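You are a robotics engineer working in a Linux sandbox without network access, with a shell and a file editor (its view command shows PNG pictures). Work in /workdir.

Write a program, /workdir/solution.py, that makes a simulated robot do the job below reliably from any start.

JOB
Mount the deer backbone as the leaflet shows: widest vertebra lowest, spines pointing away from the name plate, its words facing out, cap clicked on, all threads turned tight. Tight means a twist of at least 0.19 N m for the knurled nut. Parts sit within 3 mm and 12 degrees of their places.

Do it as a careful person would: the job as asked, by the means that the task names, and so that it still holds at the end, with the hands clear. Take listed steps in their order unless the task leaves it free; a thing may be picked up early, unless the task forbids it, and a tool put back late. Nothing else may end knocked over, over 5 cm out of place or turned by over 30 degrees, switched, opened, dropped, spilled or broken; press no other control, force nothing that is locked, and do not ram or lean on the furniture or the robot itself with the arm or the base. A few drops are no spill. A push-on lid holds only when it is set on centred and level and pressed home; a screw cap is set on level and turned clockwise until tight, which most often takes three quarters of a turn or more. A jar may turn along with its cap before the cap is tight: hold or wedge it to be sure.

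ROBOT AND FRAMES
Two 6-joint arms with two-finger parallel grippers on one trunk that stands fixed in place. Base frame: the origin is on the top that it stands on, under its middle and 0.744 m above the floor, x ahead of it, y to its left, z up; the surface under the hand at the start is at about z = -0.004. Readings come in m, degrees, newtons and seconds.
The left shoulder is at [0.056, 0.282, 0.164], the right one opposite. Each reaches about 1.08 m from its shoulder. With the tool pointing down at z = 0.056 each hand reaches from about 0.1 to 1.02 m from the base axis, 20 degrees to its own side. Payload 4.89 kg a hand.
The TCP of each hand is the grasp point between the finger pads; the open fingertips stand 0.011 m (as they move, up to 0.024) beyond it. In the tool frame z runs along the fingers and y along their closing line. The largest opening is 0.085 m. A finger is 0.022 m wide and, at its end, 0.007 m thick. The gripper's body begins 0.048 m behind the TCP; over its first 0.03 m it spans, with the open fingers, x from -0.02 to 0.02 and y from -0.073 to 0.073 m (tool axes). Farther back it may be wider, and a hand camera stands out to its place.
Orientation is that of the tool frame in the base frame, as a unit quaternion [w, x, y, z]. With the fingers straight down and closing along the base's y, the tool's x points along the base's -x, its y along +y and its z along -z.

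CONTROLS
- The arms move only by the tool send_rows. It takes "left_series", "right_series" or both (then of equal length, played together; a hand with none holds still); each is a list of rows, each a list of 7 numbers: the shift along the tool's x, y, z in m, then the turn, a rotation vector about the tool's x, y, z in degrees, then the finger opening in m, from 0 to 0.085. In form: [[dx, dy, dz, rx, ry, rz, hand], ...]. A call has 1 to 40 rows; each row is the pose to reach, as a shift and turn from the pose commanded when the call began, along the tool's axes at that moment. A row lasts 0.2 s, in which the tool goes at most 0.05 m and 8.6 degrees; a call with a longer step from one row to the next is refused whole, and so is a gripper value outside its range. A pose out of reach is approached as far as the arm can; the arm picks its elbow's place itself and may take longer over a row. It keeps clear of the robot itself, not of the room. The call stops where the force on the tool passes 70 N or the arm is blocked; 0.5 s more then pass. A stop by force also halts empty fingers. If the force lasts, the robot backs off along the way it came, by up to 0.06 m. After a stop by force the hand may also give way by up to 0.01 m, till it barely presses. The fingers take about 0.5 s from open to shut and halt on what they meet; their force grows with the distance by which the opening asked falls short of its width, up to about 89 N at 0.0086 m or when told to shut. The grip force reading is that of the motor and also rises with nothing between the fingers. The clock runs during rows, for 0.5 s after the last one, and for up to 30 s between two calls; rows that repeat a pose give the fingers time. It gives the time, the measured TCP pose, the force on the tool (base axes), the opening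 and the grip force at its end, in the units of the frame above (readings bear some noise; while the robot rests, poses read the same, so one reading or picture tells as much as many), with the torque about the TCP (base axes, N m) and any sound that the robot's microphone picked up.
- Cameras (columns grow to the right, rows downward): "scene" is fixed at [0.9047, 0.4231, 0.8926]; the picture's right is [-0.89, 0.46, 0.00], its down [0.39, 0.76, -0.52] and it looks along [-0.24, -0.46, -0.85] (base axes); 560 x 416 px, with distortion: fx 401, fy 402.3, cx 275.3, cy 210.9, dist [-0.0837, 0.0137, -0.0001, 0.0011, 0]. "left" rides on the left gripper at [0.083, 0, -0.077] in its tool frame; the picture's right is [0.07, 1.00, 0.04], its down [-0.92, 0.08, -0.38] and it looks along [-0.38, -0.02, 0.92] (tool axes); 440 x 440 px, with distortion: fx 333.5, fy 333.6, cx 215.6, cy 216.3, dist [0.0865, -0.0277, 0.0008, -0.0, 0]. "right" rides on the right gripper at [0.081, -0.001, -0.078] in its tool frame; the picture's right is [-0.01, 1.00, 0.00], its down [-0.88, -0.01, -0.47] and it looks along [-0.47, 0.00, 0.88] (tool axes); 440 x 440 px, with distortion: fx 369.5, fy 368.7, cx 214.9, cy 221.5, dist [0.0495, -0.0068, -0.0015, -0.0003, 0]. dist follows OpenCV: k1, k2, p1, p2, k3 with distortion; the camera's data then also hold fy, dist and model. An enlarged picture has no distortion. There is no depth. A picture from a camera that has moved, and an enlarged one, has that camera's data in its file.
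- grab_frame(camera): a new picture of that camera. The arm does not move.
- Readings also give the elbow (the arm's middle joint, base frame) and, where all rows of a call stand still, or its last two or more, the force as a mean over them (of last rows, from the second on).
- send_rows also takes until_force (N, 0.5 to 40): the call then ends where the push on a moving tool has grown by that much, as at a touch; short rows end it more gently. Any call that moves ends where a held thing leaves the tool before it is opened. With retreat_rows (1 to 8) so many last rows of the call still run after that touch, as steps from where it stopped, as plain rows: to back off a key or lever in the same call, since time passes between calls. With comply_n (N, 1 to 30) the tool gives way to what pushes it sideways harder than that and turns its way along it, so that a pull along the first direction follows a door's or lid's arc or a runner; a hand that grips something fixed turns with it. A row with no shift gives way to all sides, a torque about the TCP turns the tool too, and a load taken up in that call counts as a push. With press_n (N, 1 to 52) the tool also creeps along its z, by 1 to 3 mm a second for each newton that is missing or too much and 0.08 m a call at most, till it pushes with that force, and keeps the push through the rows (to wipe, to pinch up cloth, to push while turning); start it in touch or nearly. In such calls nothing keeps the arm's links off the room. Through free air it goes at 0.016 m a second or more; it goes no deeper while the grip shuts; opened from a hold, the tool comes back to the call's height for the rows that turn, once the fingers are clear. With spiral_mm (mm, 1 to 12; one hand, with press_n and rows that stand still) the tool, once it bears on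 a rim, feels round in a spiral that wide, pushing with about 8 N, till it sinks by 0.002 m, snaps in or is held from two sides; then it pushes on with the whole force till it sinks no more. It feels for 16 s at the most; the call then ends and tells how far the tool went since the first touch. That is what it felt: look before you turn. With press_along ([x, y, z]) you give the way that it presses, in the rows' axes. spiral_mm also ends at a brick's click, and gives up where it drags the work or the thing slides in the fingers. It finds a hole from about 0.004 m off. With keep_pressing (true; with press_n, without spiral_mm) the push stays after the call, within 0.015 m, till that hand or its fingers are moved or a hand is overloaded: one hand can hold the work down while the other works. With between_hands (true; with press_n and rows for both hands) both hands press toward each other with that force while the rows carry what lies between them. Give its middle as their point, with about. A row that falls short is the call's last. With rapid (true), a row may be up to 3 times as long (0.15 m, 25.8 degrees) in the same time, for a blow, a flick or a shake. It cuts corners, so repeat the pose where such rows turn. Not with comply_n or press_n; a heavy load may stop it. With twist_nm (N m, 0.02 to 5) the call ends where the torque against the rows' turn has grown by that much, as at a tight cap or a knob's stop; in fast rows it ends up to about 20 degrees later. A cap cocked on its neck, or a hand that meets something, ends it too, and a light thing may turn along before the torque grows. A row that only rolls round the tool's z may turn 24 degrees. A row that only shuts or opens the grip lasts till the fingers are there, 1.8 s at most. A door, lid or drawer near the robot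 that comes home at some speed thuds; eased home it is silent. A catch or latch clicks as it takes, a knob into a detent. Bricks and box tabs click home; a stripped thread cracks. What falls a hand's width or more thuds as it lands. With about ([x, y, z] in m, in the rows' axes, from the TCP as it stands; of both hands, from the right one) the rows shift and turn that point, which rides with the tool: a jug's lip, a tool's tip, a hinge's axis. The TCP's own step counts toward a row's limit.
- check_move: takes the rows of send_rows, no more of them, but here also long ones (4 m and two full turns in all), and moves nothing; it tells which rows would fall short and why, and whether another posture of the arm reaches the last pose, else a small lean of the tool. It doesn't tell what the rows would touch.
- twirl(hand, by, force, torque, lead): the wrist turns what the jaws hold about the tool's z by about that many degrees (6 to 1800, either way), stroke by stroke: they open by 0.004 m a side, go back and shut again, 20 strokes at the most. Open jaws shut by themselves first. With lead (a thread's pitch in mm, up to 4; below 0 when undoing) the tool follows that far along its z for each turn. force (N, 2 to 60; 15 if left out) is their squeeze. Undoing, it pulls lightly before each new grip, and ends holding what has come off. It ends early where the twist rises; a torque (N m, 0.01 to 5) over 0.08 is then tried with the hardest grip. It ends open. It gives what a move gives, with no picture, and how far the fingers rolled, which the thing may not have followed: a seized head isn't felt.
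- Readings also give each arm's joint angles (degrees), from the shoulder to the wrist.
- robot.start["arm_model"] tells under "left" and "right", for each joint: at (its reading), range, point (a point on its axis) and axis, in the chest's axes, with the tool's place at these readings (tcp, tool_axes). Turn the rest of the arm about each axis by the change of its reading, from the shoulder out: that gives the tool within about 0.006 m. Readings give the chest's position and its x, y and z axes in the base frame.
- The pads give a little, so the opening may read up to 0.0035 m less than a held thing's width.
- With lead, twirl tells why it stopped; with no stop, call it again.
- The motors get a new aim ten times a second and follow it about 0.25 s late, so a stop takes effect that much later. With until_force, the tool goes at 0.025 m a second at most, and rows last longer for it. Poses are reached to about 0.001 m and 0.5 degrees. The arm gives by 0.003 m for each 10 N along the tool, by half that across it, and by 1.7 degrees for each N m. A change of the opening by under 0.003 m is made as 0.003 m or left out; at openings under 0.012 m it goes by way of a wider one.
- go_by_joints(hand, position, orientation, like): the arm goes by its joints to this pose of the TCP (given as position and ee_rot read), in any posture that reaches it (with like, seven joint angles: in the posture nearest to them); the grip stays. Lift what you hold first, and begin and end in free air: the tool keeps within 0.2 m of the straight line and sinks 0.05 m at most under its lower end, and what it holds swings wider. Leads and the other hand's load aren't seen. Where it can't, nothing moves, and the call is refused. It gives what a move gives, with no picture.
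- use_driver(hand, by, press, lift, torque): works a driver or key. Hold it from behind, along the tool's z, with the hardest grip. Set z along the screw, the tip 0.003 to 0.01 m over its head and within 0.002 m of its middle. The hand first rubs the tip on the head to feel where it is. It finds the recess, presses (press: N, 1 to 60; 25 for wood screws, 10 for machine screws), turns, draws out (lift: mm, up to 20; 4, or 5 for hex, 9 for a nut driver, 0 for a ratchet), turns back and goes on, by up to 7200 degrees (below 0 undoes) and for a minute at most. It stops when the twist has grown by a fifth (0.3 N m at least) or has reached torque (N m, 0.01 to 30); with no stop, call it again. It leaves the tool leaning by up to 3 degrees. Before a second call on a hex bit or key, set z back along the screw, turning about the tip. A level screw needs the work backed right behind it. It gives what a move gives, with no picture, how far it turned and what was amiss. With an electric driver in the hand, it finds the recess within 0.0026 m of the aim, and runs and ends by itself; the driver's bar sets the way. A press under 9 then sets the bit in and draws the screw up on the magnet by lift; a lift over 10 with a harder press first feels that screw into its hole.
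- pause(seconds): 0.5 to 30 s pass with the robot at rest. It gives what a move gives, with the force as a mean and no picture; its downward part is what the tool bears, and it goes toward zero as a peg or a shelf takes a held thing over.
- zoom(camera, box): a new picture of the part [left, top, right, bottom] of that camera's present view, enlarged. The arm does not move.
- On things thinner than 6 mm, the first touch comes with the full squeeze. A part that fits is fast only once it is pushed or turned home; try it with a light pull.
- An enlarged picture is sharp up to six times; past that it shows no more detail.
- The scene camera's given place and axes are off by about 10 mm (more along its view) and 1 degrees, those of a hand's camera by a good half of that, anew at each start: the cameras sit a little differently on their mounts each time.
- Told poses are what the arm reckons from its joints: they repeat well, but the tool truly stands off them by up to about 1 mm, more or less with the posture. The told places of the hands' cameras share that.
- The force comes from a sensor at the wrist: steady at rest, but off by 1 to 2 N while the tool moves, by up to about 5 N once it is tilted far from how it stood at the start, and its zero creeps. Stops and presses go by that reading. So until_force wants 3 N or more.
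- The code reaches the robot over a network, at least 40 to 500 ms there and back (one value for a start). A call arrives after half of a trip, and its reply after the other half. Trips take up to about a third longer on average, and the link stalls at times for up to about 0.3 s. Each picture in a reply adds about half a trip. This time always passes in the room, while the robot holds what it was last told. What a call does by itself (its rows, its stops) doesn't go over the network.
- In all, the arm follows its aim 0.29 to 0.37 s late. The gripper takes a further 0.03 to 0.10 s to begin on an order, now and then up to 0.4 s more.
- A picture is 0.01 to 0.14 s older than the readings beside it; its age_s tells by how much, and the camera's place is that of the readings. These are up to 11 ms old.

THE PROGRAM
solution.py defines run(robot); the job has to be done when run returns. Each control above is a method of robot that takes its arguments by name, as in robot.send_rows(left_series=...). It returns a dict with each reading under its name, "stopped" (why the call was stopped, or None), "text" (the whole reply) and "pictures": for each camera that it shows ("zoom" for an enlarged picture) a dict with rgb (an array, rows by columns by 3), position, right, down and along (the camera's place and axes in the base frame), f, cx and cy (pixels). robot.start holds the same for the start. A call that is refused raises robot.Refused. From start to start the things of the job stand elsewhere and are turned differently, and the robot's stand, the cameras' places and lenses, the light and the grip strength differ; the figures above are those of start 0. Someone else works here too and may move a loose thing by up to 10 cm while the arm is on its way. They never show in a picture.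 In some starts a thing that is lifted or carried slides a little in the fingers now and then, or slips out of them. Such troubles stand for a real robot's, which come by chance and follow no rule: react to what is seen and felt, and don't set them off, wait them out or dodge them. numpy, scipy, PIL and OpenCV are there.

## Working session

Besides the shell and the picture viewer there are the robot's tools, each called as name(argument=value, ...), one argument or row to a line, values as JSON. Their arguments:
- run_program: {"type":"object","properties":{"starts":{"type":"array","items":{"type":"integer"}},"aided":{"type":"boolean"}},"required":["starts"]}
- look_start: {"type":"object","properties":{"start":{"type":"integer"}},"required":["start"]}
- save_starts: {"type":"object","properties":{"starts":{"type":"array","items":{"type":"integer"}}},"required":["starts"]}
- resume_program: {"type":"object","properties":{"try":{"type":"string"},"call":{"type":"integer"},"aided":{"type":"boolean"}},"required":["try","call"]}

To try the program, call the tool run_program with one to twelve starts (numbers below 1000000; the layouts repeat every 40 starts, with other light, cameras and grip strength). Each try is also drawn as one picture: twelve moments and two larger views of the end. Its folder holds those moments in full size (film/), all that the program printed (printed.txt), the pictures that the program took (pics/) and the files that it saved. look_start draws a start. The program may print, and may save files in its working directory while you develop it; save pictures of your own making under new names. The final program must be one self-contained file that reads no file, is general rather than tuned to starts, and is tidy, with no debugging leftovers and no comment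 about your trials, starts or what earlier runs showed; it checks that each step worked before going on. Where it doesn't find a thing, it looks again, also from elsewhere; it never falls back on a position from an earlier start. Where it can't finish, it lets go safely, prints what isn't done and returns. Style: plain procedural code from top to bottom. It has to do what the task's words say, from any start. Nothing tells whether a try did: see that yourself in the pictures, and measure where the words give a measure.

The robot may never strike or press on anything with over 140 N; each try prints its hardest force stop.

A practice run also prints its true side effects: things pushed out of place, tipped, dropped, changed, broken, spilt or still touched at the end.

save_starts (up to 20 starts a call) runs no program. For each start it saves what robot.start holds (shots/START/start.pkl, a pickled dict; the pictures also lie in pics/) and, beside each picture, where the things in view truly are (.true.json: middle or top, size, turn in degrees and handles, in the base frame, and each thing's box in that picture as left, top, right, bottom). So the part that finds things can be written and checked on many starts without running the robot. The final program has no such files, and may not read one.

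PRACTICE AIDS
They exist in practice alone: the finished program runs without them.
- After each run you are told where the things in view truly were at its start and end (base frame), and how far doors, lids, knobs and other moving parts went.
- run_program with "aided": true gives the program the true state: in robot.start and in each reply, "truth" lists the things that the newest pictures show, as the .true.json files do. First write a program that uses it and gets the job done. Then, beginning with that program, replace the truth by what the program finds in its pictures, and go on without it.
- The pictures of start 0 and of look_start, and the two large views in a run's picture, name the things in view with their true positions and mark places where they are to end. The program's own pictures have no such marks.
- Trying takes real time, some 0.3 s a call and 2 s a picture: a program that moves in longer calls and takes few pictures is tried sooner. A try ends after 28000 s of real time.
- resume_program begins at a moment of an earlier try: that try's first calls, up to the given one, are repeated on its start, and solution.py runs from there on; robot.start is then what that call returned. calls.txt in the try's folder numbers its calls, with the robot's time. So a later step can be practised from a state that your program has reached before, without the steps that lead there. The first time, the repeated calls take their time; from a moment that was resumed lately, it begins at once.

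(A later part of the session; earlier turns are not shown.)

```bash
cd /workdir && for s in 0 2 3 4 7 13; do echo "== $s"; cat runs/016_start$s/printed.txt | cut -c1-200 | uniq -c; grep -n "snap\|click\b\|thud\|crack" runs/016_start$s/log.txt | cut -c1-220; done
```

```text
== 0
      1 Trying again: stopped in row 6 (right hand): the held thing left the tool; the commanded pose is now the measured one
      1 Trying again: stopped in row 4 (left hand): the force on the tool passed its limit at 104 N (the readings are from after the stop); the commanded pose is now the measured one
      6 Trying again: not found: cap
      1 Giving up: not found: cap
      1 Not mounted: ['cap', 'name plate']
      1 t 1807.6 calls 1414 views 852 cpu 564
173:  152.4 c107   . r 1  <495.5 -71.8 251.4 y-161.5 l179.6> g67.3/68.0 G 0.1 F [0.1, -0.4, 0.4] Q 0.02 thud
236:  192.5 c138   . l 1  <493.2 -57.2 213.7 y149.3 l179.5> g37.5/38.2 G 0.1 F [-0.5, -0.1, 0.9] Q 0.01 thud
273:  218.8 c154     . r 16  <625.6 -149.3 210.9 y142.7 l179.7> g50.3/50.4 G 0.0 F [0.4, -0.6, -0.3] Q 0.01 thud stopped in row 6 (right hand): the held thing left the tool; the comma
342:  269.4 c188   . l 1  <496.2 -71.6 213.2 y-165.2 l179.7> g68.3/68.0 G 0.0 F [0.1, -0.7, 0.7] Q 0.0 thud
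404:  308.1 c218   . l 1  <491.8 -56.8 213.2 y145.4 l179.7> g37.5/38.2 G 0.1 F [-0.7, 0.1, 0.6] Q 0.02 thud
467:  350.5 c249   . r 1  <497.2 -72.3 214.2 y-165.1 l179.9> g69.3/69.1 G 0.1 F [0.8, -0.5, 0.2] Q 0.01 thud
1085:  859.9 c587       . l 17  <473.0 -19.7 258.6 y162.4 l94.5> g9.6/14.4 G 40.1 F [-11.1, 0.2, 4.5] Q 0.67 snap stopped in row 4 (left hand): the force on the tool passed its limit a, 'stops so far': '1, the hardest at
== 2
      7 Trying again: no hand can take the cork disc 5 where it lies
      1 Giving up: no hand can take the cork disc 5 where it lies
      1 Not mounted: ['cork disc 5', 'vertebra 6', 'nut', 'cap', 'name plate']
      1 t 525.9 calls 356 views 144 cpu 125
192:  164.7 c118   . r 1  <513.0 56.6 205.5 y144.5 l180.0> g66.4/66.8 G 0.1 F [0.3, 0.6, 0.5] Q 0.04 thud
251:  201.4 c145   . l 1  <504.4 45.5 205.6 y150.2 l179.8> g37.1/37.1 G 0.1 F [-0.1, -0.1, 0.6] Q 0.03 thud
311:  243.6 c173   . r 1  <512.9 57.4 205.6 y-34.1 l179.6> g67.4/67.5 G 0.0 F [0.2, 0.7, 0.2] Q 0.02 thud
374:  283.8 c204   . l 1  <503.8 45.1 205.7 y145.0 l179.6> g37.1/37.1 G 0.1 F [-0.1, 0.0, 0.8] Q 0.03 thud
== 3
      1 Trying again: the vertebra 3 is not where it was
      1 Trying again: the nut is not where it was
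      1 Trying again: the fingers met something on their way to the nut
      7 Trying again: no hand can take the cap where it lies
      1 Giving up: no hand can take the cap where it lies
      1 Not mounted: ['cap', 'name plate']
      1 t 1011.3 calls 681 views 245 cpu 159
191:  196.4 c117   . r 1  <536.8 -8.1 209.9 y144.4 l179.2> g68.4/68.5 G 0.1 F [-0.5, 0.4, 0.8] Q 0.03 thud
250:  235.5 c144   . l 1  <528.0 -19.4 209.3 y152.9 l179.8> g38.0/38.1 G 0.1 F [-0.2, 0.3, 0.8] Q 0.03 thud
310:  279.8 c172   . r 1  <533.6 -4.9 209.1 y-35.7 l179.9> g69.4/69.1 G 0.1 F [-0.4, -0.1, -0.1] Q 0.02 thud
371:  319.3 c201   . l 1  <527.6 -18.9 209.4 y138.8 l179.4> g38.0/38.1 G 0.0 F [-0.5, 0.4, 0.7] Q 0.04 thud
582:  459.5 c300   . r 1  <537.4 -6.3 243.0 y144.0 l179.7> g71.4/72.0 G 0.0 F [-1.2, 0.3, -0.5] Q -0.01 thud
== 4
      3 Trying again: the arm fell short of its goal
      1 Giving up: the arm fell short of its goal
      1 Not mounted: ['name plate']
      1 t 971.0 calls 608 views 201 cpu 133
237:  241.8 c143   . r 1  <457.2 -73.6 203.1 y-76.6 l179.7> g66.5/67.2 G 0.1 F [-0.4, 0.8, -0.1] Q 0.01 thud
293:  279.0 c167   . l 1  <470.2 -69.7 203.2 y148.1 l179.7> g37.2/37.6 G 0.2 F [-0.2, 0.5, 0.2] Q -0.01 thud
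355:  322.3 c195   . r 1  <456.2 -73.3 202.9 y103.4 l179.8> g67.4/68.0 G 0.1 F [-0.1, 0.7, 0.3] Q 0.02 thud
414:  362.6 c222   . l 1  <470.1 -70.0 203.6 y142.1 l179.8> g37.2/37.6 G 0.1 F [-0.4, 1.0, 0.3] Q -0.01 thud
1105:  926.8 c590     . l 1  <473.3 -67.8 278.6 y142.2 l179.1> g0.0/0.0 G 44.4 F [-0.3, 2.3, 40.2] Q -0.01 snap
== 7
      1 Trying again: the stand could not be measured
      2 Trying again: the arm fell short of its goal
      1 Giving up: the arm fell short of its goal
      1 Not mounted: ['name plate']
      1 t 976.9 calls 656 views 199 cpu 127
226:  203.6 c120   . r 1  <372.0 -168.0 216.4 y79.3 l180.0> g67.2/67.2 G 0.0 F [0.1, -0.2, 0.1] Q 0.02 thud
298:  269.1 c168   . l 1  <386.9 -170.7 217.3 y134.8 l179.8> g37.5/37.2 G 0.1 F [0.2, 0.8, 0.1] Q 0.01 thud
361:  313.3 c197   . r 1  <371.9 -167.4 216.1 y79.4 l179.7> g68.1/68.4 G 0.0 F [0.3, 0.0, 0.1] Q 0.03 thud
425:  357.5 c229   . l 1  <386.3 -170.6 216.9 y128.7 l179.8> g37.5/37.2 G 0.1 F [0.3, 0.5, 0.3] Q 0.0 thud
489:  404.6 c261   . r 1  <371.7 -167.1 251.6 y-100.9 l179.8> g69.1/69.2 G 0.1 F [0.5, -0.1, -0.1] Q 0.02 thud
609:  484.7 c317   . r 1  <371.2 -166.8 251.0 y79.9 l179.8> g70.1/69.9 G 0.1 F [0.5, 0.4, -0.4] Q 0.02 thud
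1150:  932.1 c630     . l 1  <389.4 -167.5 292.4 y130.7 l179.6> g0.0/0.0 G 30.0 F [-1.1, 1.7, 14.0] Q 0.0 snap
== 13
      1 Trying again: the vertebra 5 is not where it was
      1 Trying again: the nut is not where it was
      1 Giving up: it did not work out
      1 The leaflet is not back in its place: the arm fell short of its goal
      1 Not mounted: ['name plate']
      1 t 1166.5 calls 701 views 232 cpu 146
258:  257.8 c152   . r 1  <439.9 95.0 211.1 y-52.0 l179.7> g67.4/67.9 G 0.0 F [-0.4, -0.8, 0.5] Q 0.0 thud
317:  299.6 c179   . l 1  <428.0 86.4 209.8 y154.7 l180.0> g37.6/38.1 G 0.0 F [0.4, -0.6, 0.6] Q 0.04 thud
401:  378.6 c219   . r 1  <440.2 94.7 210.1 y127.0 l179.4> g68.3/69.3 G 0.0 F [0.2, -1.4, 0.8] Q 0.01 thud
1202: 1084.4 c646     . l 1  <429.8 90.2 286.4 y153.5 l179.4> g0.0/0.0 G 32.0 F [-1.4, 1.3, 20.0] Q 0.07 snap
```

```bash
cd /workdir && grep -n "TROUBLE\|left the tool\|force on the tool\|passes\|try_mounting [a-z]\|= check_seat\|tighten_nut" runs/016_start0/log.txt | cut -c1-200 | head -70
```

```text
106:   85.0 c60  try_mounting vertebra 1
166:  151.0 c105     . r 22 {'until_force': 5} <495.4 -71.8 251.2 y-161.5 l179.6> g49.3/54.7 G 34.4 F [-0.6, -0.9, 0.2] Q 0.03  stopped in row 12 (right hand): the force on the tool changed by as mu
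177:  153.7 c109     = check_seat [0.0020 0.6580] cpu 0.1
179:  153.7 c109 try_mounting cork disc 1
240:  194.2 c140     = check_seat [0.0011 0.7694] cpu 0.0
242:  194.2 c140 try_mounting vertebra 2
273:  218.8 c154     . r 16  <625.6 -149.3 210.9 y142.7 l179.7> g50.3/50.4 G 0.0 F [0.4, -0.6, -0.3] Q 0.01 thud stopped in row 6 (right hand): the held thing left the tool; the comma
274:  218.8 c154     TROUBLE stopped in row 6 (right hand): the held thing left the tool; the commanded pose is now the measured one
277:  221.2 c156   TROUBLE stopped in row 6 (right hand): the held thing left the tool; the commanded pose is now the measured one
278:  221.2 c156 try_mounting vertebra 2
346:  271.1 c190     = check_seat [0.0015 0.5119] cpu 0.1
348:  271.1 c190 try_mounting cork disc 2
408:  309.9 c220     = check_seat [0.0007 0.7203] cpu 0.0
410:  309.9 c220 try_mounting vertebra 3
471:  352.2 c251     = check_seat [0.0008 0.5052] cpu 0.1
473:  352.2 c251 try_mounting cork disc 3
533:  392.2 c281     = check_seat [0.0008 0.8016] cpu 0.0
535:  392.2 c281 try_mounting vertebra 4
557:  421.5 c293 try_mounting vertebra 4
619:  467.3 c323     = check_seat [0.0006 0.6305] cpu 0.1
621:  467.3 c323 try_mounting cork disc 4
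674:  500.7 c346     = check_seat [0.0002 0.8100] cpu 0.0
676:  500.7 c346 try_mounting vertebra 5
725:  538.6 c372     . l 20 {'until_force': 5} <497.4 -73.2 247.4 y13.9 l179.5> g53.2/58.7 G 36.3 F [-0.3, 0.9, -0.1] Q 0.02  stopped in row 11 (left hand): the force on the tool changed by as muc
736:  541.3 c376     = check_seat [-0.0006 0.6346] cpu 0.1
738:  541.3 c376 try_mounting cork disc 5
799:  583.0 c407     = check_seat [-0.0004 0.8157] cpu 0.0
801:  583.0 c407 try_mounting vertebra 6
847:  621.3 c430     . r 16 {'until_force': 5} <494.9 -74.3 248.7 y-160.8 l179.7> g54.2/59.8 G 33.4 F [0.0, 0.2, 0.3] Q 0.02  stopped in row 11 (right hand): the force on the tool changed by as mu
858:  624.0 c434     = check_seat [-0.0002 0.4812] cpu 0.1
860:  624.0 c434 try_mounting nut
920:  661.0 c464     = check_seat [0.0059 0.6481] cpu 0.0
922:  661.0 c464 tighten_nut
1026:  818.8 c559   = tighten_nut None cpu 0.9
1027:  818.8 c559 try_mounting cap
1081:  858.0 c586       TROUBLE the cap is not between the fingers
1082:  858.0 c586     TROUBLE the cap is not between the fingers
1085:  859.9 c587       . l 17  <473.0 -19.7 258.6 y162.4 l94.5> g9.6/14.4 G 40.1 F [-11.1, 0.2, 4.5] Q 0.67 snap stopped in row 4 (left hand): the force on the tool passed its limit a, 'stops so far'
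1086:  859.9 c587       TROUBLE stopped in row 4 (left hand): the force on the tool passed its limit at 104 N (the readings are from after the stop); the commanded pose is now the measured one
1087:  859.9 c587     TROUBLE stopped in row 4 (left hand): the force on the tool passed its limit at 104 N (the readings are from after the stop); the commanded pose is now the measured one
1088:  859.9 c587   TROUBLE stopped in row 4 (left hand): the force on the tool passed its limit at 104 N (the readings are from after the stop); the commanded pose is now the measured one
1089:  859.9 c587 try_mounting cap
1338: 1006.8 c722     TROUBLE not found: cap
1339: 1006.8 c722   TROUBLE not found: cap
1340: 1006.8 c722 try_mounting cap
1589: 1158.2 c857     TROUBLE not found: cap
1590: 1158.2 c857   TROUBLE not found: cap
1591: 1158.2 c857 try_mounting cap
1840: 1309.8 c992     TROUBLE not found: cap
1841: 1309.8 c992   TROUBLE not found: cap
1842: 1309.8 c992 try_mounting cap
2091: 1460.6 c1127    TROUBLE not found: cap
2092: 1460.6 c1127  TROUBLE not found: cap
2093: 1460.6 c1127try_mounting cap
2342: 1612.2 c1262    TROUBLE not found: cap
2343: 1612.2 c1262  TROUBLE not found: cap
2344: 1612.2 c1262try_mounting cap
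2593: 1767.5 c1397    TROUBLE not found: cap
2594: 1767.5 c1397  TROUBLE not found: cap
```

```bash
cd /workdir && sed -n 242,300p runs/016_start0/log.txt | cut -c1-200; echo ...; sed -n 1027,1090p runs/016_start0/log.txt | cut -c1-200
```

```text
  194.2 c140 try_mounting vertebra 2
  194.2 c140   make_plan vertebra 2
  194.2 c140     = make_plan {cost=1.0598 hand=right grasp={pose=<0.0 14.2 27.9 y0.0 l180.0> width=0.0553 gap=0.0683 cost=0.8000 final=True} spin=0} cpu 0.1
  194.2 c140   look_closely right vertebra 2 108.0311
  197.0 c141     . l 9  <294.6 190.6 384.0 y165.3 l179.8> g37.5/38.2 G 0.1 F [-0.5, -0.2, -0.2] Q 0.0
  200.3 c142     . r 12  <711.6 -177.3 144.8 y-100.0 l157.9> g85.0/85.3 G 0.1 F [-1.0, -0.4, 1.3] Q 0.06
  200.3 c144     refit_board [view77] 0.0040
  200.3 c144       fit board [77] <530.2 -71.2 6.1 y103.2 l0.0> -> <531.4 -70.9 6.1 y103.3 l0.0> [0.66]
  200.3 c144       = refit_board <531.4 -70.9 6.1 y103.3 l0.0> cpu 0.0
  200.3 c144     recognise [bone] view76 [218.8984, 219.7136] 0.0250
  200.3 c144       = recognise [[0.6594 bone1 <720.5 -220.8 6.7 y108.4 l0.0>] [0.5931 bone2 <720.4 -220.9 7.7 y108.4 l0.0>] [0.5433 bone4 <720.6 -220.9 9.1 y108.3 l0.0>] [0.5296 bone0 <720.7 -220.8 5.
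  200.3 c144     = look_closely view76 cpu 1.8
  200.3 c144   make_plan vertebra 2
  200.3 c144     = make_plan {cost=2.8242 hand=right grasp={pose=<7.0 14.2 27.9 y0.0 l180.0> width=0.0553 gap=0.0683 cost=2.5500 final=True} spin=0} cpu 0.1
  200.3 c144   pick_up right vertebra 2 {pose=<7.0 14.2 27.9 y0.0 l180.0> width=0.0553 gap=0.0683 cost=2.5500 final=True} view76
  207.5 c145     . r 22  <705.3 -218.7 94.6 y108.6 l179.8> g68.3/68.0 G 0.0 F [-0.3, -0.2, 0.3] Q 0.0
  207.5 c146     fit vertebra 2 [76, 78] <720.5 -220.8 6.7 y108.4 l0.0> -> <720.6 -220.5 6.2 y108.4 l0.8> [0.68 0.65]
  207.5 c146     fit vertebra 2 [76, 78] <720.6 -220.7 6.2 y108.4 l0.0> -> <720.6 -220.7 6.2 y108.4 l0.0> [0.69 0.63]
  209.3 c147     . r 4  <705.2 -218.9 69.5 y108.6 l179.8> g68.3/68.0 G 0.1 F [-0.5, 0.0, 0.7] Q 0.02
  210.2 c148     . r 1  <705.2 -218.5 68.4 y108.6 l179.8> g68.3/68.0 G 0.1 F [0.1, 0.0, 0.5] Q 0.01
  212.5 c149     . r 8 {'until_force': 4} <705.1 -218.5 39.7 y108.2 l179.6> g68.3/68.0 G 0.1 F [0.5, -0.6, 0.8] Q 0.01
  214.1 c150     . r 4 {'until_force': 4} <705.0 -218.6 34.1 y108.2 l179.6> g68.3/68.0 G 0.1 F [0.0, -1.1, 0.3] Q 0.0
  214.1 c150     measure_hold right vertebra 2 <-6.8 14.3 27.9 y-0.2 l179.6>
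  214.1 c151       fit vertebra 2 [79] <-6.8 14.3 27.9 y-0.2 l179.6> -> <-6.5 14.6 28.9 y-0.3 l178.8> [0.65]
  214.1 c151       fit vertebra 2 [79] <-6.5 14.6 28.9 y-0.3 l178.8> -> <-6.5 14.6 28.9 y-0.3 l178.8> [0.62]
  214.1 c151       fit vertebra 2 [79] <-6.8 14.6 28.9 y-0.2 l179.6> -> <-6.8 14.6 28.8 y-0.1 l179.6> [0.61]
  214.1 c151       = measure_hold <-6.8 14.6 28.8 y-0.1 l179.6> cpu 0.2
  215.4 c152     . r 1  <704.9 -218.6 34.6 y108.2 l179.6> g50.3/55.4 G 37.9 F [-0.5, -0.6, 1.2] Q 0.0
  217.0 c153     . r 4  <704.5 -218.5 93.7 y108.2 l179.8> g50.3/55.4 G 37.9 F [-0.1, -0.9, -0.4] Q 0.0
  217.0 c153     = pick_up <-6.8 14.2 28.8 y-0.1 l179.6> cpu 0.6
  217.0 c153   insert right vertebra 2 <-6.8 14.2 28.8 y-0.1 l179.6> 0
  218.8 c154     . r 16  <625.6 -149.3 210.9 y142.7 l179.7> g50.3/50.4 G 0.0 F [0.4, -0.6, -0.3] Q 0.01 thud stopped in row 6 (right hand): the held thing left the tool; the comma
  218.8 c154     TROUBLE stopped in row 6 (right hand): the held thing left the tool; the commanded pose is now the measured one
  219.9 c155   . r 1  <625.4 -149.1 211.0 y142.7 l179.7> g68.3/68.4 G 0.0 F [0.7, -1.0, -0.1] Q 0.0
  221.2 c156   . r 3  <625.0 -149.5 271.0 y142.7 l179.7> g68.3/68.4 G 0.0 F [-0.2, 0.1, -0.1] Q 0.0
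  221.2 c156   TROUBLE stopped in row 6 (right hand): the held thing left the tool; the commanded pose is now the measured one
  221.2 c156 try_mounting vertebra 2
  221.2 c156   search vertebra 2
  223.9 c157     . r 9  <360.3 -286.1 383.7 y129.7 l179.8> g68.3/68.4 G 0.1 F [1.1, -0.8, 0.1] Q 0.0
  227.5 c158     . l 14  <638.0 -101.7 386.9 y-99.9 l158.3> g85.0/85.3 G 0.0 F [-1.0, 0.5, 1.0] Q 0.06
  227.5 c159     scan view80 [0.6256, -0.1493, 0.0061] [vertebra 2]
  227.5 c160       recognise [bone disc nut cap ..] view81 [218.5028, 219.2287] 0.0350
  227.5 c160         = recognise [[0.7301 bone1 <681.0 -169.7 7.7 y126.8 l0.0>] [0.5833 bone2 <680.9 -169.8 8.4 y126.6 l0.0>] [0.5512 bone0 <681.2 -169.6 6.3 y126.9 l0.0>] [0.5315 bone4 <680.9 -169.7 
  227.5 c160       = scan None cpu 1.9
  227.5 c160     = search [view80] cpu 2.1
  227.5 c160   make_plan vertebra 2
  227.5 c160     = make_plan {cost=1.3258 hand=left grasp={pose=<0.0 14.2 22.7 y0.0 l180.0> width=0.0553 gap=0.0683 cost=0.0000 final=True} spin=0} cpu 0.1
  227.5 c160   look_closely left vertebra 2 126.8356
  231.9 c161     . l 7  <697.4 -137.9 153.0 y-119.7 l158.0> g85.0/85.3 G 0.1 F [-0.7, -0.4, 0.7] Q 0.03
  231.9 c162     recognise [bone] view82 [219.132, 219.6927] 0.0250
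  231.9 c162       = recognise [[0.7313 bone1 <682.2 -169.1 6.6 y126.9 l0.0>] [0.5908 bone2 <682.0 -169.1 7.8 y127.1 l0.0>] [0.5654 bone0 <682.3 -168.9 5.4 y127.0 l0.0>] [0.5353 bone4 <682.2 -169.1 9.
  231.9 c162     = look_closely view82 cpu 1.3
  231.9 c162   make_plan vertebra 2
  231.9 c162     = make_plan {cost=1.3283 hand=left grasp={pose=<0.0 14.2 22.7 y0.0 l180.0> width=0.0553 gap=0.0683 cost=0.0000 final=True} spin=0} cpu 0.1
  231.9 c162   pick_up left vertebra 2 {pose=<0.0 14.2 22.7 y0.0 l180.0> width=0.0553 gap=0.0683 cost=0.0000 final=True} view82
  237.5 c163     . l 17  <670.7 -177.8 88.7 y126.6 l179.9> g68.3/68.0 G 0.0 F [-0.3, 0.1, 0.8] Q 0.01
  237.5 c164     fit vertebra 2 [82, 83] <682.2 -169.1 6.6 y126.9 l0.0> -> <682.0 -168.9 5.6 y126.9 l0.4> [0.74 0.63]
  237.5 c164     fit vertebra 2 [82, 83] <682.1 -168.9 5.6 y126.9 l0.0> -> <682.1 -168.9 5.6 y126.9 l0.0> [0.73 0.64]
  239.3 c165     . l 4  <670.3 -177.6 63.2 y126.8 l179.8> g68.3/68.0 G 0.0 F [-0.2, -0.5, 1.3] Q 0.01
...
  818.8 c559 try_mounting cap
  818.8 c559   search stand
  820.7 c560     . l 5  <486.2 -8.4 388.3 y-79.8 l158.0> g85.0/85.0 G 0.1 F [-1.6, 0.4, 0.8] Q 0.1
  820.7 c561     scan view168 [0.4914, -0.0578, 0.0061] [stand]
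  820.7 c562       recognise [stand] view169 [221.7948, 217.2322] 0.0350
  820.7 c562         = recognise [[0.6686 stand3 <490.8 -58.3 7.1 y-171.6 l0.0>]] cpu 0.5
  820.7 c562       = scan None cpu 2.8
  820.7 c562     = search [view168] cpu 2.9
  820.7 c562   make_plan cap
  820.7 c562     = make_plan {cost=0.2036 hand=left grasp={pose=<0.0 18.5 8.4 y26.6 l90.0> width=0.0146 gap=0.0276 cost=0.0000 final=True} spin=220} cpu 0.1
  820.7 c562   look_closely left cap 80.9347
  829.2 c563     . l 22  <435.9 190.8 197.1 y124.9 l166.7> g85.0/85.0 G 0.1 F [-0.1, -0.1, 0.4] Q 0.03
  831.3 c564     . l 7  <421.6 246.0 145.2 y81.1 l158.0> g85.0/85.0 G 0.0 F [0.2, -0.6, -0.4] Q 0.04
  831.3 c565     recognise [cap] view170 [221.6994, 217.6911] 0.0250
  831.3 c565       = recognise [[0.7225 cap3 <435.6 303.0 11.2 y-9.5 l86.4>]] cpu 0.1
  831.3 c565     = look_closely view170 cpu 0.4
  831.3 c565   make_plan cap
  831.3 c565     = make_plan {cost=1.0068 hand=left grasp={pose=<0.0 20.5 8.4 y26.6 l90.0> width=0.0146 gap=0.0276 cost=0.8000 final=True} spin=220} cpu 0.1
  831.3 c565   pick_up left cap {pose=<0.0 20.5 8.4 y26.6 l90.0> width=0.0146 gap=0.0276 cost=0.8000 final=True} view170
  833.6 c566     . l 5  <434.9 295.9 93.2 y81.0 l176.5> g27.6/27.7 G 0.1 F [-0.6, -0.5, 0.5] Q 0.03
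  833.6 c567     fit cap [170, 171] <435.6 303.0 11.2 y-9.0 l86.4> -> <435.9 303.0 11.1 y-8.9 l86.7> [0.73 0.74]
  835.3 c568     . l 4  <432.4 296.0 66.6 y80.9 l176.2> g27.6/28.1 G 0.5 F [-0.4, -0.2, 1.1] Q 0.03
  836.2 c569     . l 1  <432.5 296.0 66.8 y80.9 l176.2> g27.6/27.7 G 0.2 F [-0.4, -0.2, 1.0] Q 0.04
  837.1 c570     . l 1  <432.8 297.0 66.7 y80.9 l176.2> g27.6/27.7 G 0.2 F [-0.7, -0.3, 1.0] Q 0.03
  838.1 c571     . l 1  <432.3 296.2 67.8 y80.9 l176.2> g27.6/28.1 G 0.1 F [-0.1, -0.1, 0.8] Q 0.03
  839.0 c572     . l 1  <433.2 295.7 66.7 y80.9 l176.2> g27.6/27.7 G 0.2 F [-0.3, 0.1, 0.6] Q 0.02
  841.3 c573     . l 8 {'until_force': 4} <433.6 295.7 37.3 y80.9 l176.2> g27.6/27.7 G 0.1 F [-0.4, 0.3, 0.9] Q 0.04
  842.8 c574     . l 4 {'until_force': 4} <434.2 296.5 31.9 y80.9 l176.2> g27.6/27.7 G 0.0 F [-0.6, -0.2, 0.7] Q 0.03
  842.8 c574     measure_hold left cap <7.8 -0.1 20.4 y90.0 l90.1>
  842.8 c575       fit cap [172] <7.8 -0.1 20.4 y90.0 l90.1> -> <8.3 0.1 19.8 y89.8 l90.3> [0.7]
  842.8 c575       fit cap [172] <8.3 0.1 19.8 y89.8 l90.3> -> <8.3 0.1 19.7 y89.8 l90.3> [0.7]
  842.8 c575       = measure_hold <8.3 0.1 19.7 y89.8 l90.3> cpu 0.1
  844.1 c576     . l 1  <434.2 296.5 31.8 y80.9 l176.2> g9.6/14.4 G 39.4 F [-0.4, 0.2, 0.6] Q 0.02
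  845.8 c577     . l 5  <431.2 295.8 91.9 y80.9 l176.2> g9.6/14.4 G 39.7 F [-0.5, 0.2, 0.1] Q 0.01
  845.8 c577     = pick_up <8.3 -0.0 19.7 y89.8 l90.3> cpu 0.4
  845.8 c577   insert left cap <8.3 -0.0 19.7 y89.8 l90.3> 220
  850.3 c578     . l 17  <475.6 -44.0 281.6 y0.0 l90.0> g9.6/14.4 G 38.9 F [-10.2, 1.1, 4.6] Q 0.89
  850.3 c578     line_up left cap <8.3 -0.0 19.7 y89.8 l90.3> 220
  850.3 c578       measure_hold left cap <8.3 -0.0 19.7 y89.8 l90.3>
  850.3 c579         fit cap [173] <8.3 -0.0 19.7 y89.8 l90.3> -> <9.1 0.5 19.6 y91.7 l90.0> [0.82]
  850.3 c579         fit cap [173] <9.1 0.5 19.6 y91.7 l90.0> -> <9.1 0.5 19.6 y91.7 l90.0> [0.82]
  850.3 c579         = measure_hold <9.1 0.5 19.6 y91.7 l90.0> cpu 0.0
  850.3 c579       measure_nut left [[cap <490.1 -57.1 272.5 y49.0 l1.7>]]
  850.3 c580         fit nut [174] <490.8 -58.3 228.2 y-171.6 l0.0> -> <491.3 -57.3 227.6 y-171.6 l0.0> [0.34]
  850.3 c580         = measure_nut -0.0006 cpu 0.0
  850.3 c580       = line_up [<477.1 -43.8 266.0 y-133.7 l90.0> <9.1 0.5 19.6 y91.7 l90.0>] cpu 0.1
  851.6 c581     . l 1  <477.3 -43.3 278.4 y-120.5 l89.6> g9.6/14.4 G 39.9 F [-10.1, 0.6, 4.8] Q 0.94
  852.7 c582     . l 2  <476.7 -43.8 269.2 y-137.3 l90.1> g9.6/14.4 G 39.0 F [-10.5, 1.0, 4.9] Q 0.94
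  853.6 c583     . l 1  <476.9 -43.7 268.2 y-139.7 l90.2> g9.6/14.4 G 39.0 F [-10.4, 1.3, 4.4] Q 0.9
  856.5 c584     . l 11 {'until_force': 3.5} <477.5 -44.0 260.1 y-137.6 l90.1> g9.6/14.4 G 40.0 F [-10.9, 1.0, 4.7] Q 0.98
  858.0 c585     . l 4 {'until_force': 5} <477.2 -44.1 257.5 y-137.6 l90.1> g9.6/14.4 G 39.4 F [-10.6, 0.9, 6.7] Q 0.97
  858.0 c585     measure_hold left cap <9.1 0.5 19.6 y91.7 l90.0>
  858.0 c586       fit cap [175] <9.1 0.5 19.6 y91.7 l90.0> -> <12.5 0.6 15.9 y91.7 l86.9> [0.22]
  858.0 c586       fit cap [175] <12.5 0.6 15.9 y91.7 l86.9> -> <13.5 0.7 14.8 y91.8 l86.5> [0.22]
  858.0 c586       TROUBLE the cap is not between the fingers
  858.0 c586     TROUBLE the cap is not between the fingers
  858.0 c586   set_aside left cap {pose=<0.0 20.5 8.4 y26.6 l90.0> width=0.0146 gap=0.0276 cost=0.8000 final=True}
  858.0 c586     set_down left cap {pose=<0.0 20.5 8.4 y26.6 l90.0> width=0.0146 gap=0.0276 cost=0.8000 final=True} <8.4 -0.0 20.5 y90.0 l90.0> <428.6 157.3 13.4 y60.0 l90.0>
  859.9 c587       . l 17  <473.0 -19.7 258.6 y162.4 l94.5> g9.6/14.4 G 40.1 F [-11.1, 0.2, 4.5] Q 0.67 snap stopped in row 4 (left hand): the force on the tool passed its limit a, 'stops so far': '1,
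  859.9 c587       TROUBLE stopped in row 4 (left hand): the force on the tool passed its limit at 104 N (the readings are from after the stop); the commanded pose is now the measured one
  859.9 c587     TROUBLE stopped in row 4 (left hand): the force on the tool passed its limit at 104 N (the readings are from after the stop); the commanded pose is now the measured one
  859.9 c587   TROUBLE stopped in row 4 (left hand): the force on the tool passed its limit at 104 N (the readings are from after the stop); the commanded pose is now the measured one
  859.9 c587 try_mounting cap
  859.9 c587   search cap
```

```bash
cd /workdir && sed -n 1118,1165p runs/016_start7/log.txt | cut -c1-170; echo; sed -n 1185,1215p runs/016_start13/log.txt | cut -c1-170
```

```text
  911.1 c612       fit cap [190] <8.6 0.1 18.1 y89.8 l89.6> -> <7.6 0.2 19.0 y89.8 l89.9> [0.36]
  911.1 c612       fit cap [190] <7.6 0.2 19.0 y89.8 l89.9> -> <7.2 0.2 19.5 y89.8 l90.2> [0.35]
  911.1 c612       = measure_hold <7.2 0.2 19.5 y89.8 l90.2> cpu 0.0
  911.1 c612     = insert 0.0066 cpu 0.6
  912.6 c613   . l 1  <383.1 -151.3 258.6 y-21.6 l89.9> g27.5/27.6 G 0.1 F [4.2, -1.8, 3.5] Q -0.71
  913.7 c614   . l 2  <383.5 -151.7 285.0 y-40.0 l89.8> g27.5/27.6 G 0.0 F [4.2, -1.8, 2.5] Q -0.73
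  913.7 c614   check_seat left cap
  913.7 c615     fit cap [191] <386.3 -169.1 252.9 y75.7 l0.0> -> <386.5 -169.3 251.4 y75.4 l0.3> [0.53]
  913.7 c615     = check_seat [-0.0015 0.5290] cpu 0.0
  913.7 c615   = try_mounting None cpu 3.5
  913.7 c615 click_cap
  913.7 c615   hover_over_rod 0.0000 0.0600 0
  918.5 c616     . l 18  <385.9 -169.0 319.6 y130.7 l179.7> g85.0/85.2 G 0.1 F [0.0, -0.2, 1.0] Q -0.01
  918.5 c616     measure_stand left [0.3863, -0.1691, 0.2449] 0.0250
  918.5 c618       fit stand [192, 193] <386.3 -169.1 10.1 y75.7 l0.0> -> <386.3 -169.7 10.2 y75.6 l0.0> [0.  0.5]
  918.5 c618       fit stand [192] <386.3 -169.7 10.2 y75.6 l0.0> -> <386.3 -169.7 10.2 y75.6 l0.0> [0.]
  918.5 c618       = measure_stand None cpu 0.3
  918.5 c618     = hover_over_rod left cpu 0.6
  918.5 c618   measure_nut left [[cap <386.3 -169.7 253.0 y75.6 l0.0>]]
  918.5 c619     fit nut [194] <386.3 -169.7 230.7 y75.6 l0.0> -> <386.7 -170.0 230.7 y75.6 l0.0> [0.6]
  918.5 c619     = measure_nut -0.0000 cpu 0.0
  920.6 c620   . l 1  <385.9 -168.9 319.7 y130.7 l179.8> g0.0/0.0 G 30.4 F [-0.1, 0.2, 1.1] Q -0.01
  922.0 c621   . l 3  <388.6 -167.6 303.2 y130.7 l179.8> g0.0/0.0 G 30.1 F [0.4, -0.4, 1.3] Q -0.01
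  922.9 c622   . l 1  <389.9 -167.6 303.1 y130.7 l179.8> g0.0/0.0 G 30.3 F [0.1, -0.3, 1.3] Q -0.01
  923.8 c623   . l 1  <389.7 -167.8 303.2 y130.7 l179.8> g0.0/0.0 G 30.1 F [0.3, -0.4, 1.3] Q 0.0
  924.7 c624   . l 1  <389.1 -168.4 303.1 y130.7 l179.8> g0.0/0.0 G 30.2 F [0.2, -0.1, 1.2] Q 0.01
  925.7 c625   . l 1  <389.3 -166.8 304.2 y130.7 l179.8> g0.0/0.0 G 30.3 F [0.4, 0.2, 0.8] Q -0.01
  928.4 c626   . l 14 {'until_force': 4} <389.3 -167.3 294.2 y130.7 l179.8> g0.0/0.0 G 30.8 F [0.4, -0.4, 2.5] Q 0.0  stopped in row 10 (left hand): the force on the tool
  928.4 c626   bear_down left 58 0.8000 0.0120
  929.3 c627     . l 1  <389.3 -167.4 294.0 y130.7 l179.8> g0.0/0.0 G 30.3 F [0.0, -0.2, 5.5] Q 0.0
  930.2 c628     . l 1  <389.4 -167.5 293.8 y130.7 l179.7> g0.0/0.0 G 30.0 F [0.2, 0.3, 9.7] Q -0.01
  931.2 c629     . l 1  <389.6 -167.6 293.4 y130.7 l179.6> g0.0/0.0 G 30.8 F [-0.2, -0.2, 13.4] Q 0.01
  932.1 c630     . l 1  <389.4 -167.5 292.4 y130.7 l179.6> g0.0/0.0 G 30.0 F [-1.1, 1.7, 14.0] Q 0.0 snap
  933.0 c631     . l 1  <389.3 -167.4 292.3 y130.7 l179.6> g0.0/0.0 G 31.0 F [-0.6, 1.3, 17.5] Q -0.01
  934.0 c632     . l 1  <389.3 -167.4 292.1 y130.7 l179.5> g0.0/0.0 G 29.7 F [-1.1, 1.7, 21.8] Q -0.01
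  934.9 c633     . l 1  <389.3 -167.4 292.0 y130.7 l179.4> g0.0/0.0 G 30.4 F [-1.3, 2.3, 25.2] Q 0.0
  935.8 c634     . l 1  <389.4 -167.0 291.9 y130.7 l179.4> g0.0/0.0 G 30.8 F [-1.5, 3.0, 29.4] Q -0.01
  936.8 c635     . l 1  <389.5 -166.9 291.8 y130.7 l179.3> g0.0/0.0 G 29.6 F [-1.6, 3.3, 33.3] Q -0.01
  937.7 c636     . l 1  <389.6 -166.9 291.7 y130.7 l179.3> g0.0/0.0 G 30.1 F [-2.2, 4.0, 37.2] Q -0.01
  938.6 c637     . l 1  <389.6 -166.8 291.6 y130.7 l179.1> g0.0/0.0 G 30.2 F [-2.7, 4.3, 39.1] Q -0.02
  939.5 c638     . l 1  <389.6 -166.8 291.5 y130.7 l178.9> g0.0/0.0 G 30.4 F [-2.9, 4.9, 42.7] Q -0.01
  939.5 c638     TROUBLE the arm fell short of its goal
  939.5 c638   TROUBLE the arm fell short of its goal
  939.5 c638 click_cap
  939.5 c638   hover_over_rod 0.0000 0.0600 0
  940.9 c639     . l 2  <386.5 -170.4 298.2 y130.3 l178.9> g85.0/84.8 G 0.1 F [0.3, 0.2, 0.4] Q -0.01
  940.9 c639     TROUBLE the arm fell short of its goal
  940.9 c639   TROUBLE the arm fell short of its goal

 1071.1 c634     measure_stand left [0.4275, 0.0875, 0.238] 0.0250
 1071.1 c636       fit stand [222, 223] <427.5 87.5 2.4 y-54.1 l0.0> -> <427.7 87.8 2.5 y-54.1 l0.0> [0.   0.64]
 1071.1 c636       fit stand [222] <427.7 87.8 2.5 y-54.1 l0.0> -> <427.7 87.8 2.5 y-54.1 l0.0> [0.]
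 1071.1 c636       = measure_stand None cpu 0.3
 1071.1 c636     = hover_over_rod left cpu 0.4
 1071.1 c636   measure_nut left [[cap <427.7 87.8 246.2 y-54.1 l0.0>]]
 1071.1 c637     fit nut [224] <427.7 87.8 223.8 y-54.1 l0.0> -> <428.0 87.6 223.8 y-54.1 l0.0> [0.52]
 1071.1 c637     = measure_nut -0.0001 cpu 0.0
 1074.2 c638   . l 1  <426.8 87.6 313.0 y153.5 l179.7> g0.0/0.0 G 31.7 F [-0.3, 0.5, -0.2] Q 0.05
 1075.6 c639   . l 3  <429.8 91.3 297.1 y153.5 l179.8> g0.0/0.0 G 31.7 F [-0.4, 0.4, 0.6] Q 0.05
 1076.7 c640   . l 1  <429.4 90.7 295.9 y153.5 l179.7> g0.0/0.0 G 31.9 F [-0.2, -0.1, 0.1] Q 0.04
 1079.1 c641   . l 14 {'until_force': 4} <429.3 90.5 288.2 y153.5 l179.7> g0.0/0.0 G 31.7 F [-0.3, 0.3, 1.9] Q 0.08  stopped in row 8 (left hand): the force on the tool c
 1079.1 c641   bear_down left 58 0.1000 0.0120
 1080.1 c642     . l 1  <429.4 90.4 288.0 y153.5 l179.7> g0.0/0.0 G 32.0 F [0.0, 0.4, 5.4] Q 0.08
 1081.1 c643     . l 1  <429.5 90.3 287.8 y153.5 l179.7> g0.0/0.0 G 31.6 F [-0.5, 0.5, 10.0] Q 0.07
 1082.2 c644     . l 1  <429.9 90.1 287.8 y153.5 l179.7> g0.0/0.0 G 31.6 F [-0.5, 0.6, 12.6] Q 0.06
 1083.3 c645     . l 1  <429.9 90.0 287.6 y153.5 l179.4> g0.0/0.0 G 31.9 F [-0.4, 0.5, 17.6] Q 0.07
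 1084.4 c646     . l 1  <429.8 90.2 286.4 y153.5 l179.4> g0.0/0.0 G 32.0 F [-1.4, 1.3, 20.0] Q 0.07 snap
 1085.4 c647     . l 1  <429.9 90.2 286.3 y153.5 l179.4> g0.0/0.0 G 31.6 F [-3.2, 2.5, 24.2] Q 0.06
 1086.5 c648     . l 1  <429.9 90.4 286.1 y153.5 l179.3> g0.0/0.0 G 31.6 F [-2.0, 2.2, 28.5] Q 0.05
 1087.6 c649     . l 1  <430.1 90.4 286.0 y153.5 l179.4> g0.0/0.0 G 31.6 F [-4.6, 4.0, 33.6] Q 0.05
 1088.7 c650     . l 1  <430.0 90.6 285.9 y153.5 l179.2> g0.0/0.0 G 31.6 F [-3.9, 3.2, 37.6] Q 0.07
 1089.7 c651     . l 1  <430.3 90.6 285.7 y153.5 l179.2> g0.0/0.0 G 31.2 F [-4.4, 3.5, 41.9] Q 0.07
 1090.8 c652     . l 1  <430.3 90.7 285.7 y153.5 l179.1> g0.0/0.0 G 31.7 F [-4.9, 3.6, 44.2] Q 0.06
 1091.8 c653     . l 1  <430.4 90.7 285.6 y153.5 l178.9> g0.0/0.0 G 31.2 F [-5.5, 3.9, 48.9] Q 0.06
 1092.9 c654     . l 1  <430.3 90.6 285.5 y153.5 l178.8> g0.0/0.0 G 31.6 F [-4.8, 6.6, 53.3] Q 0.05
 1094.0 c655     . l 1  <430.4 90.6 285.5 y153.5 l178.9> g0.0/0.0 G 31.6 F [-5.7, 6.7, 58.4] Q 0.05
 1094.0 c655     = bear_down False cpu 0.0
 1094.0 c655   bear_down left 15 0.1000 0.0020
 1094.0 c655     = bear_down False cpu 0.0
 1096.5 c656   . l 8  <429.9 90.8 318.4 y153.5 l179.7> g0.0/0.0 G 31.3 F [-0.4, 0.1, 0.2] Q 0.05
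```

```bash
cd /workdir && tail -32 runs/016_start13/log.txt | cut -c1-230; echo; for s in 3 13; do grep -n -B7 "TROUBLE the .* not where\|TROUBLE the fingers met" runs/016_start$s/log.txt | grep -v "^--" | cut -c1-210 | awk '!s[$0]++' | grep -v "TROUBLE.*TROUBLE"; done
```

```text
 1125.2 c682     . l 1  <430.3 90.7 285.3 y153.5 l179.2> g0.0/0.0 G 36.7 F [-5.0, 7.2, 56.4] Q 0.04
 1126.3 c683     . l 1  <430.4 90.7 285.3 y153.5 l179.2> g0.0/0.0 G 36.3 F [-5.1, 7.4, 58.7] Q 0.04
 1126.3 c683     = bear_down False cpu 0.1
 1126.3 c683   bear_down left 15 0.6000 0.0020
 1126.3 c683     = bear_down False cpu 0.0
 1128.8 c684   . l 8  <429.6 90.4 318.8 y153.5 l179.8> g0.0/0.0 G 36.8 F [-0.2, 0.2, 0.1] Q 0.05
 1130.6 c685   . l 1  <429.8 90.5 318.7 y153.5 l179.7> g85.0/85.1 G 0.1 F [0.0, 0.4, 0.5] Q 0.04
 1130.6 c685   check_seat left cap
 1130.6 c686     fit cap [229] <428.5 87.5 246.2 y-54.1 l0.0> -> <428.1 87.1 245.4 y-55.0 l0.5> [0.75]
 1130.6 c686     = check_seat [-0.0008 0.7521] cpu 0.0
 1130.6 c686   = click_cap None cpu 0.6
 1130.6 c686 measure_leaflet
 1133.8 c687   . r 9  <390.1 -425.1 384.3 y-104.8 l179.9> g47.5/47.6 G 0.0 F [-0.5, -1.7, -0.8] Q 0.0
 1137.0 c688   . l 11  <315.5 -89.0 496.9 y84.0 l172.9> g85.0/85.1 G 0.1 F [-0.7, 0.3, 0.3] Q 0.04
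 1140.0 c690   . l 8  <295.7 209.9 496.7 y83.8 l173.2> g85.0/85.1 G 0.1 F [-0.5, 0.0, 0.6] Q 0.03
 1140.0 c691   find_leaflet [view230 view231] <316.7 -11.6 -6.6 y93.7 l0.0>
 1140.0 c691     = find_leaflet <316.7 -12.8 -6.6 y94.1 l0.0> cpu 0.3
 1140.0 c691   = measure_leaflet None cpu 0.7
 1140.0 c691 move_leaflet <279.1 -9.7 -6.6 y93.7 l0.0>
 1142.7 c692   . r 5  <359.9 -285.7 384.2 y-80.0 l179.7> g47.5/47.6 G 0.1 F [-0.1, -2.1, 0.0] Q -0.01
 1148.2 c693   . l 22  <173.7 15.3 324.6 y-120.7 l150.4> g40.0/39.9 G 0.0 F [-0.8, 0.9, 0.9] Q -0.02
 1150.1 c694   . l 5  <144.4 -9.4 293.5 y-96.3 l144.3> g40.0/39.9 G 0.0 F [-0.1, 1.4, 0.8] Q -0.08
 1153.0 c695   . l 10 {'until_force': 4} <169.9 -25.4 253.1 y-96.3 l144.3> g40.0/39.9 G 0.0 F [-0.6, 1.3, 0.3] Q -0.03
 1154.7 c696   . l 1  <169.4 -25.3 254.0 y-96.5 l144.3> g0.0/2.8 G 46.7 F [-1.1, 0.2, 2.5] Q -0.11
 1156.7 c697   . l 6  <131.0 -20.6 254.2 y-96.1 l144.6> g0.0/2.8 G 46.1 F [-1.3, 1.3, 3.5] Q 0.18
 1158.0 c698   . l 1  <131.6 -20.6 253.3 y-96.1 l144.6> g40.0/39.9 G 0.0 F [-0.9, 1.1, 0.7] Q -0.01
 1159.5 c699   . l 3  <106.6 -4.9 293.4 y-96.1 l144.6> g40.0/39.9 G 0.1 F [-0.2, 0.8, -0.2] Q -0.04
 1159.5 c699   measure_leaflet
 1163.7 c700     . r 12  <356.4 -563.7 383.5 y-129.9 l179.9> g47.5/47.6 G 0.1 F [0.0, -1.6, -0.3] Q 0.01
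 1166.5 c701     . l 14  <170.3 -82.9 446.8 y-79.0 l177.4> g85.0/84.7 G 0.1 F [-0.4, 0.7, -0.1] Q 0.04   {'left hand out of reach, approached as far as the arm can': 'row 9 (row 9: the arm would meet the other arm; short by 0.03 m
 1166.5 c701     TROUBLE the arm fell short of its goal
 1166.5 c701   TROUBLE the arm fell short of its goal

385-  328.8 c206     = look_closely view92 cpu 1.3
386-  328.8 c206   make_plan vertebra 3
387-  328.8 c206     = make_plan {cost=0.0909 hand=right grasp={pose=<-0.0 15.0 22.3 y180.0 l180.0> width=0.0574 gap=0.0704 cost=0.0000 final=True} spin=0} cpu 0.0
388-  328.8 c206   pick_up right vertebra 3 {pose=<-0.0 15.0 22.3 y180.0 l180.0> width=0.0574 gap=0.0704 cost=0.0000 final=True} view92
389-  331.8 c207     . r 4  <515.3 -200.0 83.4 y167.9 l179.7> g70.4/70.1 G 0.1 F [-0.8, -0.4, 0.4] Q 0.0
390-  331.8 c208     fit vertebra 3 [92, 93] <512.8 -214.3 0.9 y-12.1 l0.0> -> <512.7 -214.5 1.6 y-12.0 l0.8> [0.69 0.  ]
391-  331.8 c208     fit vertebra 3 [92, 93] <512.8 -214.3 1.4 y-12.0 l0.0> -> <512.8 -214.3 1.0 y-12.1 l0.0> [0.72 0.  ]
392:  331.8 c208     TROUBLE the vertebra 3 is not where it was
393-  333.1 c209   . r 1  <515.4 -200.0 83.3 y167.9 l179.7> g70.4/70.1 G 0.1 F [-0.8, -0.5, 0.5] Q 0.0
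394-  334.4 c210   . r 3  <515.2 -200.1 143.6 y167.9 l179.7> g70.4/70.1 G 0.1 F [-0.6, 1.1, 0.1] Q -0.01
395:  334.4 c210   TROUBLE the vertebra 3 is not where it was
838-  627.2 c422 try_mounting nut
839-  627.2 c422   make_plan nut
840-  627.2 c422     = make_plan {cost=0.9017 hand=left grasp={pose=<0.0 0.0 28.7 y-75.0 l180.0> width=0.0280 gap=0.0410 cost=0.8000 final=True} spin=260} cpu 0.3
841-  627.2 c422   look_closely left nut 100.8422
842-  630.5 c423     . l 9  <472.2 130.5 136.3 y100.7 l157.7> g85.0/85.1 G 0.0 F [-0.4, -0.3, 0.6] Q 0.0
843-  630.5 c424     recognise [nut] view153 [220.441, 218.8639] 0.0250
844-  630.5 c424       = recognise [] cpu 0.1
845:  630.5 c424     TROUBLE the nut is not where it was
846:  630.5 c424   TROUBLE the nut is not where it was
1013-  723.7 c508   pick_up left nut {pose=<0.0 0.0 28.7 y-45.0 l180.0> width=0.0280 gap=0.0410 cost=0.8000 final=True} view224
1014-  727.0 c509     . l 7  <651.8 405.8 79.9 y-163.7 l179.9> g41.0/40.8 G 0.1 F [-0.7, 0.0, 0.5] Q 0.05
1015-  727.0 c510     fit nut [224, 226] <652.3 406.0 -9.0 y-119.0 l0.0> -> <652.8 406.2 -7.4 y-117.5 l0.2> [0.64 0.64]
1016-  727.0 c510     fit nut [224, 226] <652.8 406.2 -7.4 y-117.5 l0.0> -> <652.8 406.2 -7.3 y-117.3 l0.0> [0.64 0.64]
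1017-  728.5 c511     . l 3  <652.9 406.0 56.3 y-162.5 l179.8> g41.0/40.8 G 0.0 F [-0.6, 0.6, 0.7] Q 0.05
1018-  730.9 c512     . l 8 {'until_force': 4} <652.9 405.7 26.8 y-162.6 l179.7> g41.0/40.8 G 0.1 F [-1.0, 0.0, 0.6] Q 0.07
1019-  732.4 c513     . l 4 {'until_force': 4} <653.1 406.1 25.0 y-162.5 l179.7> g41.0/40.8 G 0.2 F [-1.0, 0.3, 0.8] Q 0.05  stopped in row 4 (left hand): the force on the tool changed by as much
1020:  732.4 c513     TROUBLE the fingers met something on their way to the nut
1021-  733.3 c514   . l 1  <653.0 406.0 25.0 y-162.5 l179.8> g41.0/40.8 G 0.0 F [-1.0, 0.2, 0.7] Q 0.05
1022-  734.6 c515   . l 3  <652.5 405.8 85.1 y-162.5 l179.8> g41.0/40.8 G 0.0 F [-1.3, 0.1, 0.5] Q 0.03
1023:  734.6 c515   TROUBLE the fingers met something on their way to the nut
729-  624.0 c375     = look_closely view168 cpu 1.6
730-  624.0 c375   make_plan vertebra 5
731-  624.0 c375     = make_plan {cost=0.3131 hand=right grasp={pose=<-0.0 15.6 22.1 y180.0 l180.0> width=0.0583 gap=0.0713 cost=0.0000 final=True} spin=0} cpu 0.0
732-  624.0 c375   pick_up right vertebra 5 {pose=<-0.0 15.6 22.1 y180.0 l180.0> width=0.0583 gap=0.0713 cost=0.0000 final=True} view168
733-  628.0 c376     . r 4  <376.6 -265.2 85.6 y-92.1 l179.7> g71.3/71.1 G 0.0 F [-0.7, -1.6, 0.5] Q 0.0
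734-  628.0 c377     fit vertebra 5 [168, 170] <392.7 -265.8 3.2 y88.2 l0.0> -> <392.9 -265.8 3.5 y88.2 l0.5> [0.71 0.01]
735-  628.0 c377     fit vertebra 5 [168, 170] <392.8 -265.8 3.4 y88.2 l0.0> -> <392.7 -265.8 3.3 y88.2 l0.0> [0.68 0.01]
736:  628.0 c377     TROUBLE the vertebra 5 is not where it was
737-  629.6 c378   . r 1  <376.6 -265.2 85.6 y-92.1 l179.8> g71.3/71.1 G 0.1 F [-0.9, -1.2, 0.5] Q 0.0
738-  631.2 c379   . r 4  <376.6 -265.3 145.0 y-92.1 l179.7> g71.3/71.1 G 0.0 F [-0.2, -1.4, -0.2] Q 0.0
739:  631.2 c379   TROUBLE the vertebra 5 is not where it was
928-  781.6 c467 try_mounting nut
929-  781.6 c467   make_plan nut
930-  781.6 c467     = make_plan {cost=0.8331 hand=right grasp={pose=<-0.0 0.0 28.5 y75.0 l180.0> width=0.0275 gap=0.0405 cost=0.8000 final=True} spin=200} cpu 0.2
931-  781.6 c467   look_closely right nut -118.4590
932-  787.0 c468     . r 18  <482.9 -147.9 151.5 y-118.5 l158.1> g85.0/84.7 G 0.2 F [0.5, -1.5, -1.0] Q -0.03
933-  787.0 c469     recognise [nut] view197 [221.7087, 218.9005] 0.0250
934-  787.0 c469       = recognise [] cpu 0.1
935:  787.0 c469     TROUBLE the nut is not where it was
936:  787.0 c469   TROUBLE the nut is not where it was
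```

```bash
cd /workdir && cat lv.py; cat tmp/lf.py; wc -l sim.py mock.py
```

```text
# usage: lv.py DIR [views...] ; shows logged views with fitted outlines.  exec-able: defines open_log, use
import sys; sys.path.insert(0,'/workdir')
exec(open('/workdir/dev.py').read())
def open_log(d):
    d=d if '/' in d else f'/workdir/runs/{d.split("_")[0]}_start{d.split("_")[1]}'
    L=pickle.load(open(d+'/log.pkl','rb')); return L
def use(L,n):
    v=L['views'][n]; state.update(scale=v['scale'],correction=dict(v['correction']),board_z=v['board_z'],stand_z=v['stand_z']); things.clear(); things.update(v['things'])
    return dev_view(L,n)
def dev_view(L,n):
    v=L['views'][n]
    if 'rgb' not in v: v['rgb']=cv2.imdecode(v['png'],-1); develop(v)
    return v
def pic(L,n,plain=False):
    v=use(L,n); F=[f for f in L['fits'] if n in f['views']]
    if F and F[-1]['by']=='calibrate': use(L,min(max(F[-1]['views'])+1,len(L['views'])-1))
    if F and F[-1]['by']=='measure_hold': v=dict(v,told=inverse(v['tool'])@v['told'])
    T=[(F[-1]['thing'],F[-1]['pose'])] if F else [(t,t['pose']) for t in L['views'][min(n+1,len(L['views'])-1)]['things'].values() if t['pose'] is not None]
    return (f"{n} {v['tag']}"+(f" {F[-1]['support'][F[-1]['views'].index(n)]:.2f}" if F else ''), v['rgb'] if plain else draw(v,T,150))
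if __name__=='__main__':
    L=open_log(sys.argv[1]); ns=[]; plain='p' in sys.argv
    for a in sys.argv[2:]:
        if a=='p': continue
        ns+=list(range(int(a.split('-')[0]),int(a.split('-')[-1])+1)) if a[0].isdigit() else [v['n'] for v in L['views'] if a in v['tag']]
    ns=[n for n in ns if n<len(L['views'])]
    cols=1 if len(ns)==1 else 2 if len(ns) in (2,4) else 3 if len(ns)<7 else 4 if len(ns)<13 else 5
    show([pic(L,n,plain) for n in ns],cols,{1:2,2:1.2,3:1,4:0.8,5:0.65}[cols])
exec(open('/workdir/dev.py').read())
import sim
def setup(s):
    m=sim.Sim(s); wake_up(m); state['scale']=sim.W.state['scale']; state['board_z']=sim.W.state['board_z']; state['stand_z']={h:state['board_z'] for h in HANDS}
    for t in m.w:
        if t['kind'] in ('board','leaflet'): things[t['kind']]['pose']=t['pose'].copy()
    note([(1,dict(kind=t['kind'],rank=t.get('rank',0)),t['pose'].copy()) for t in m.w if t['kind'] not in ('board','leaflet','pedestal')])
    things['leaflet']['home']=things['leaflet']['pose']; return m
def top(arms=(),extra=(),label=''):
    im=np.full((420,560,3),255,np.uint8); px=lambda p:(int(280-p[1]*400),int(380-p[0]*400))
    b=things['board']; cv2.polylines(im,[np.array([px(p) for p in carry(b['pose'],rectangle(*size(b)[:2],0))])],True,(0,150,0))
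    for p in obstacles(): cv2.circle(im,px(p),int(p[3]*400),(int(min(255,p[2]*900)),0,0) if p[3]==0 and p[2]>0 else (150,150,150),-1)
    for c in extra:
        for p in c: cv2.circle(im,px(p),1,(255,0,255),-1)
    for h,pose in arms:
        for p in arm_cloud(h,pose): cv2.circle(im,px(p),int(p[3]*400),(0,100,255) if p[2]-p[3]<0.27 else (190,220,255),1)
    return (label,im)
  181 sim.py
   53 mock.py
  234 total
```

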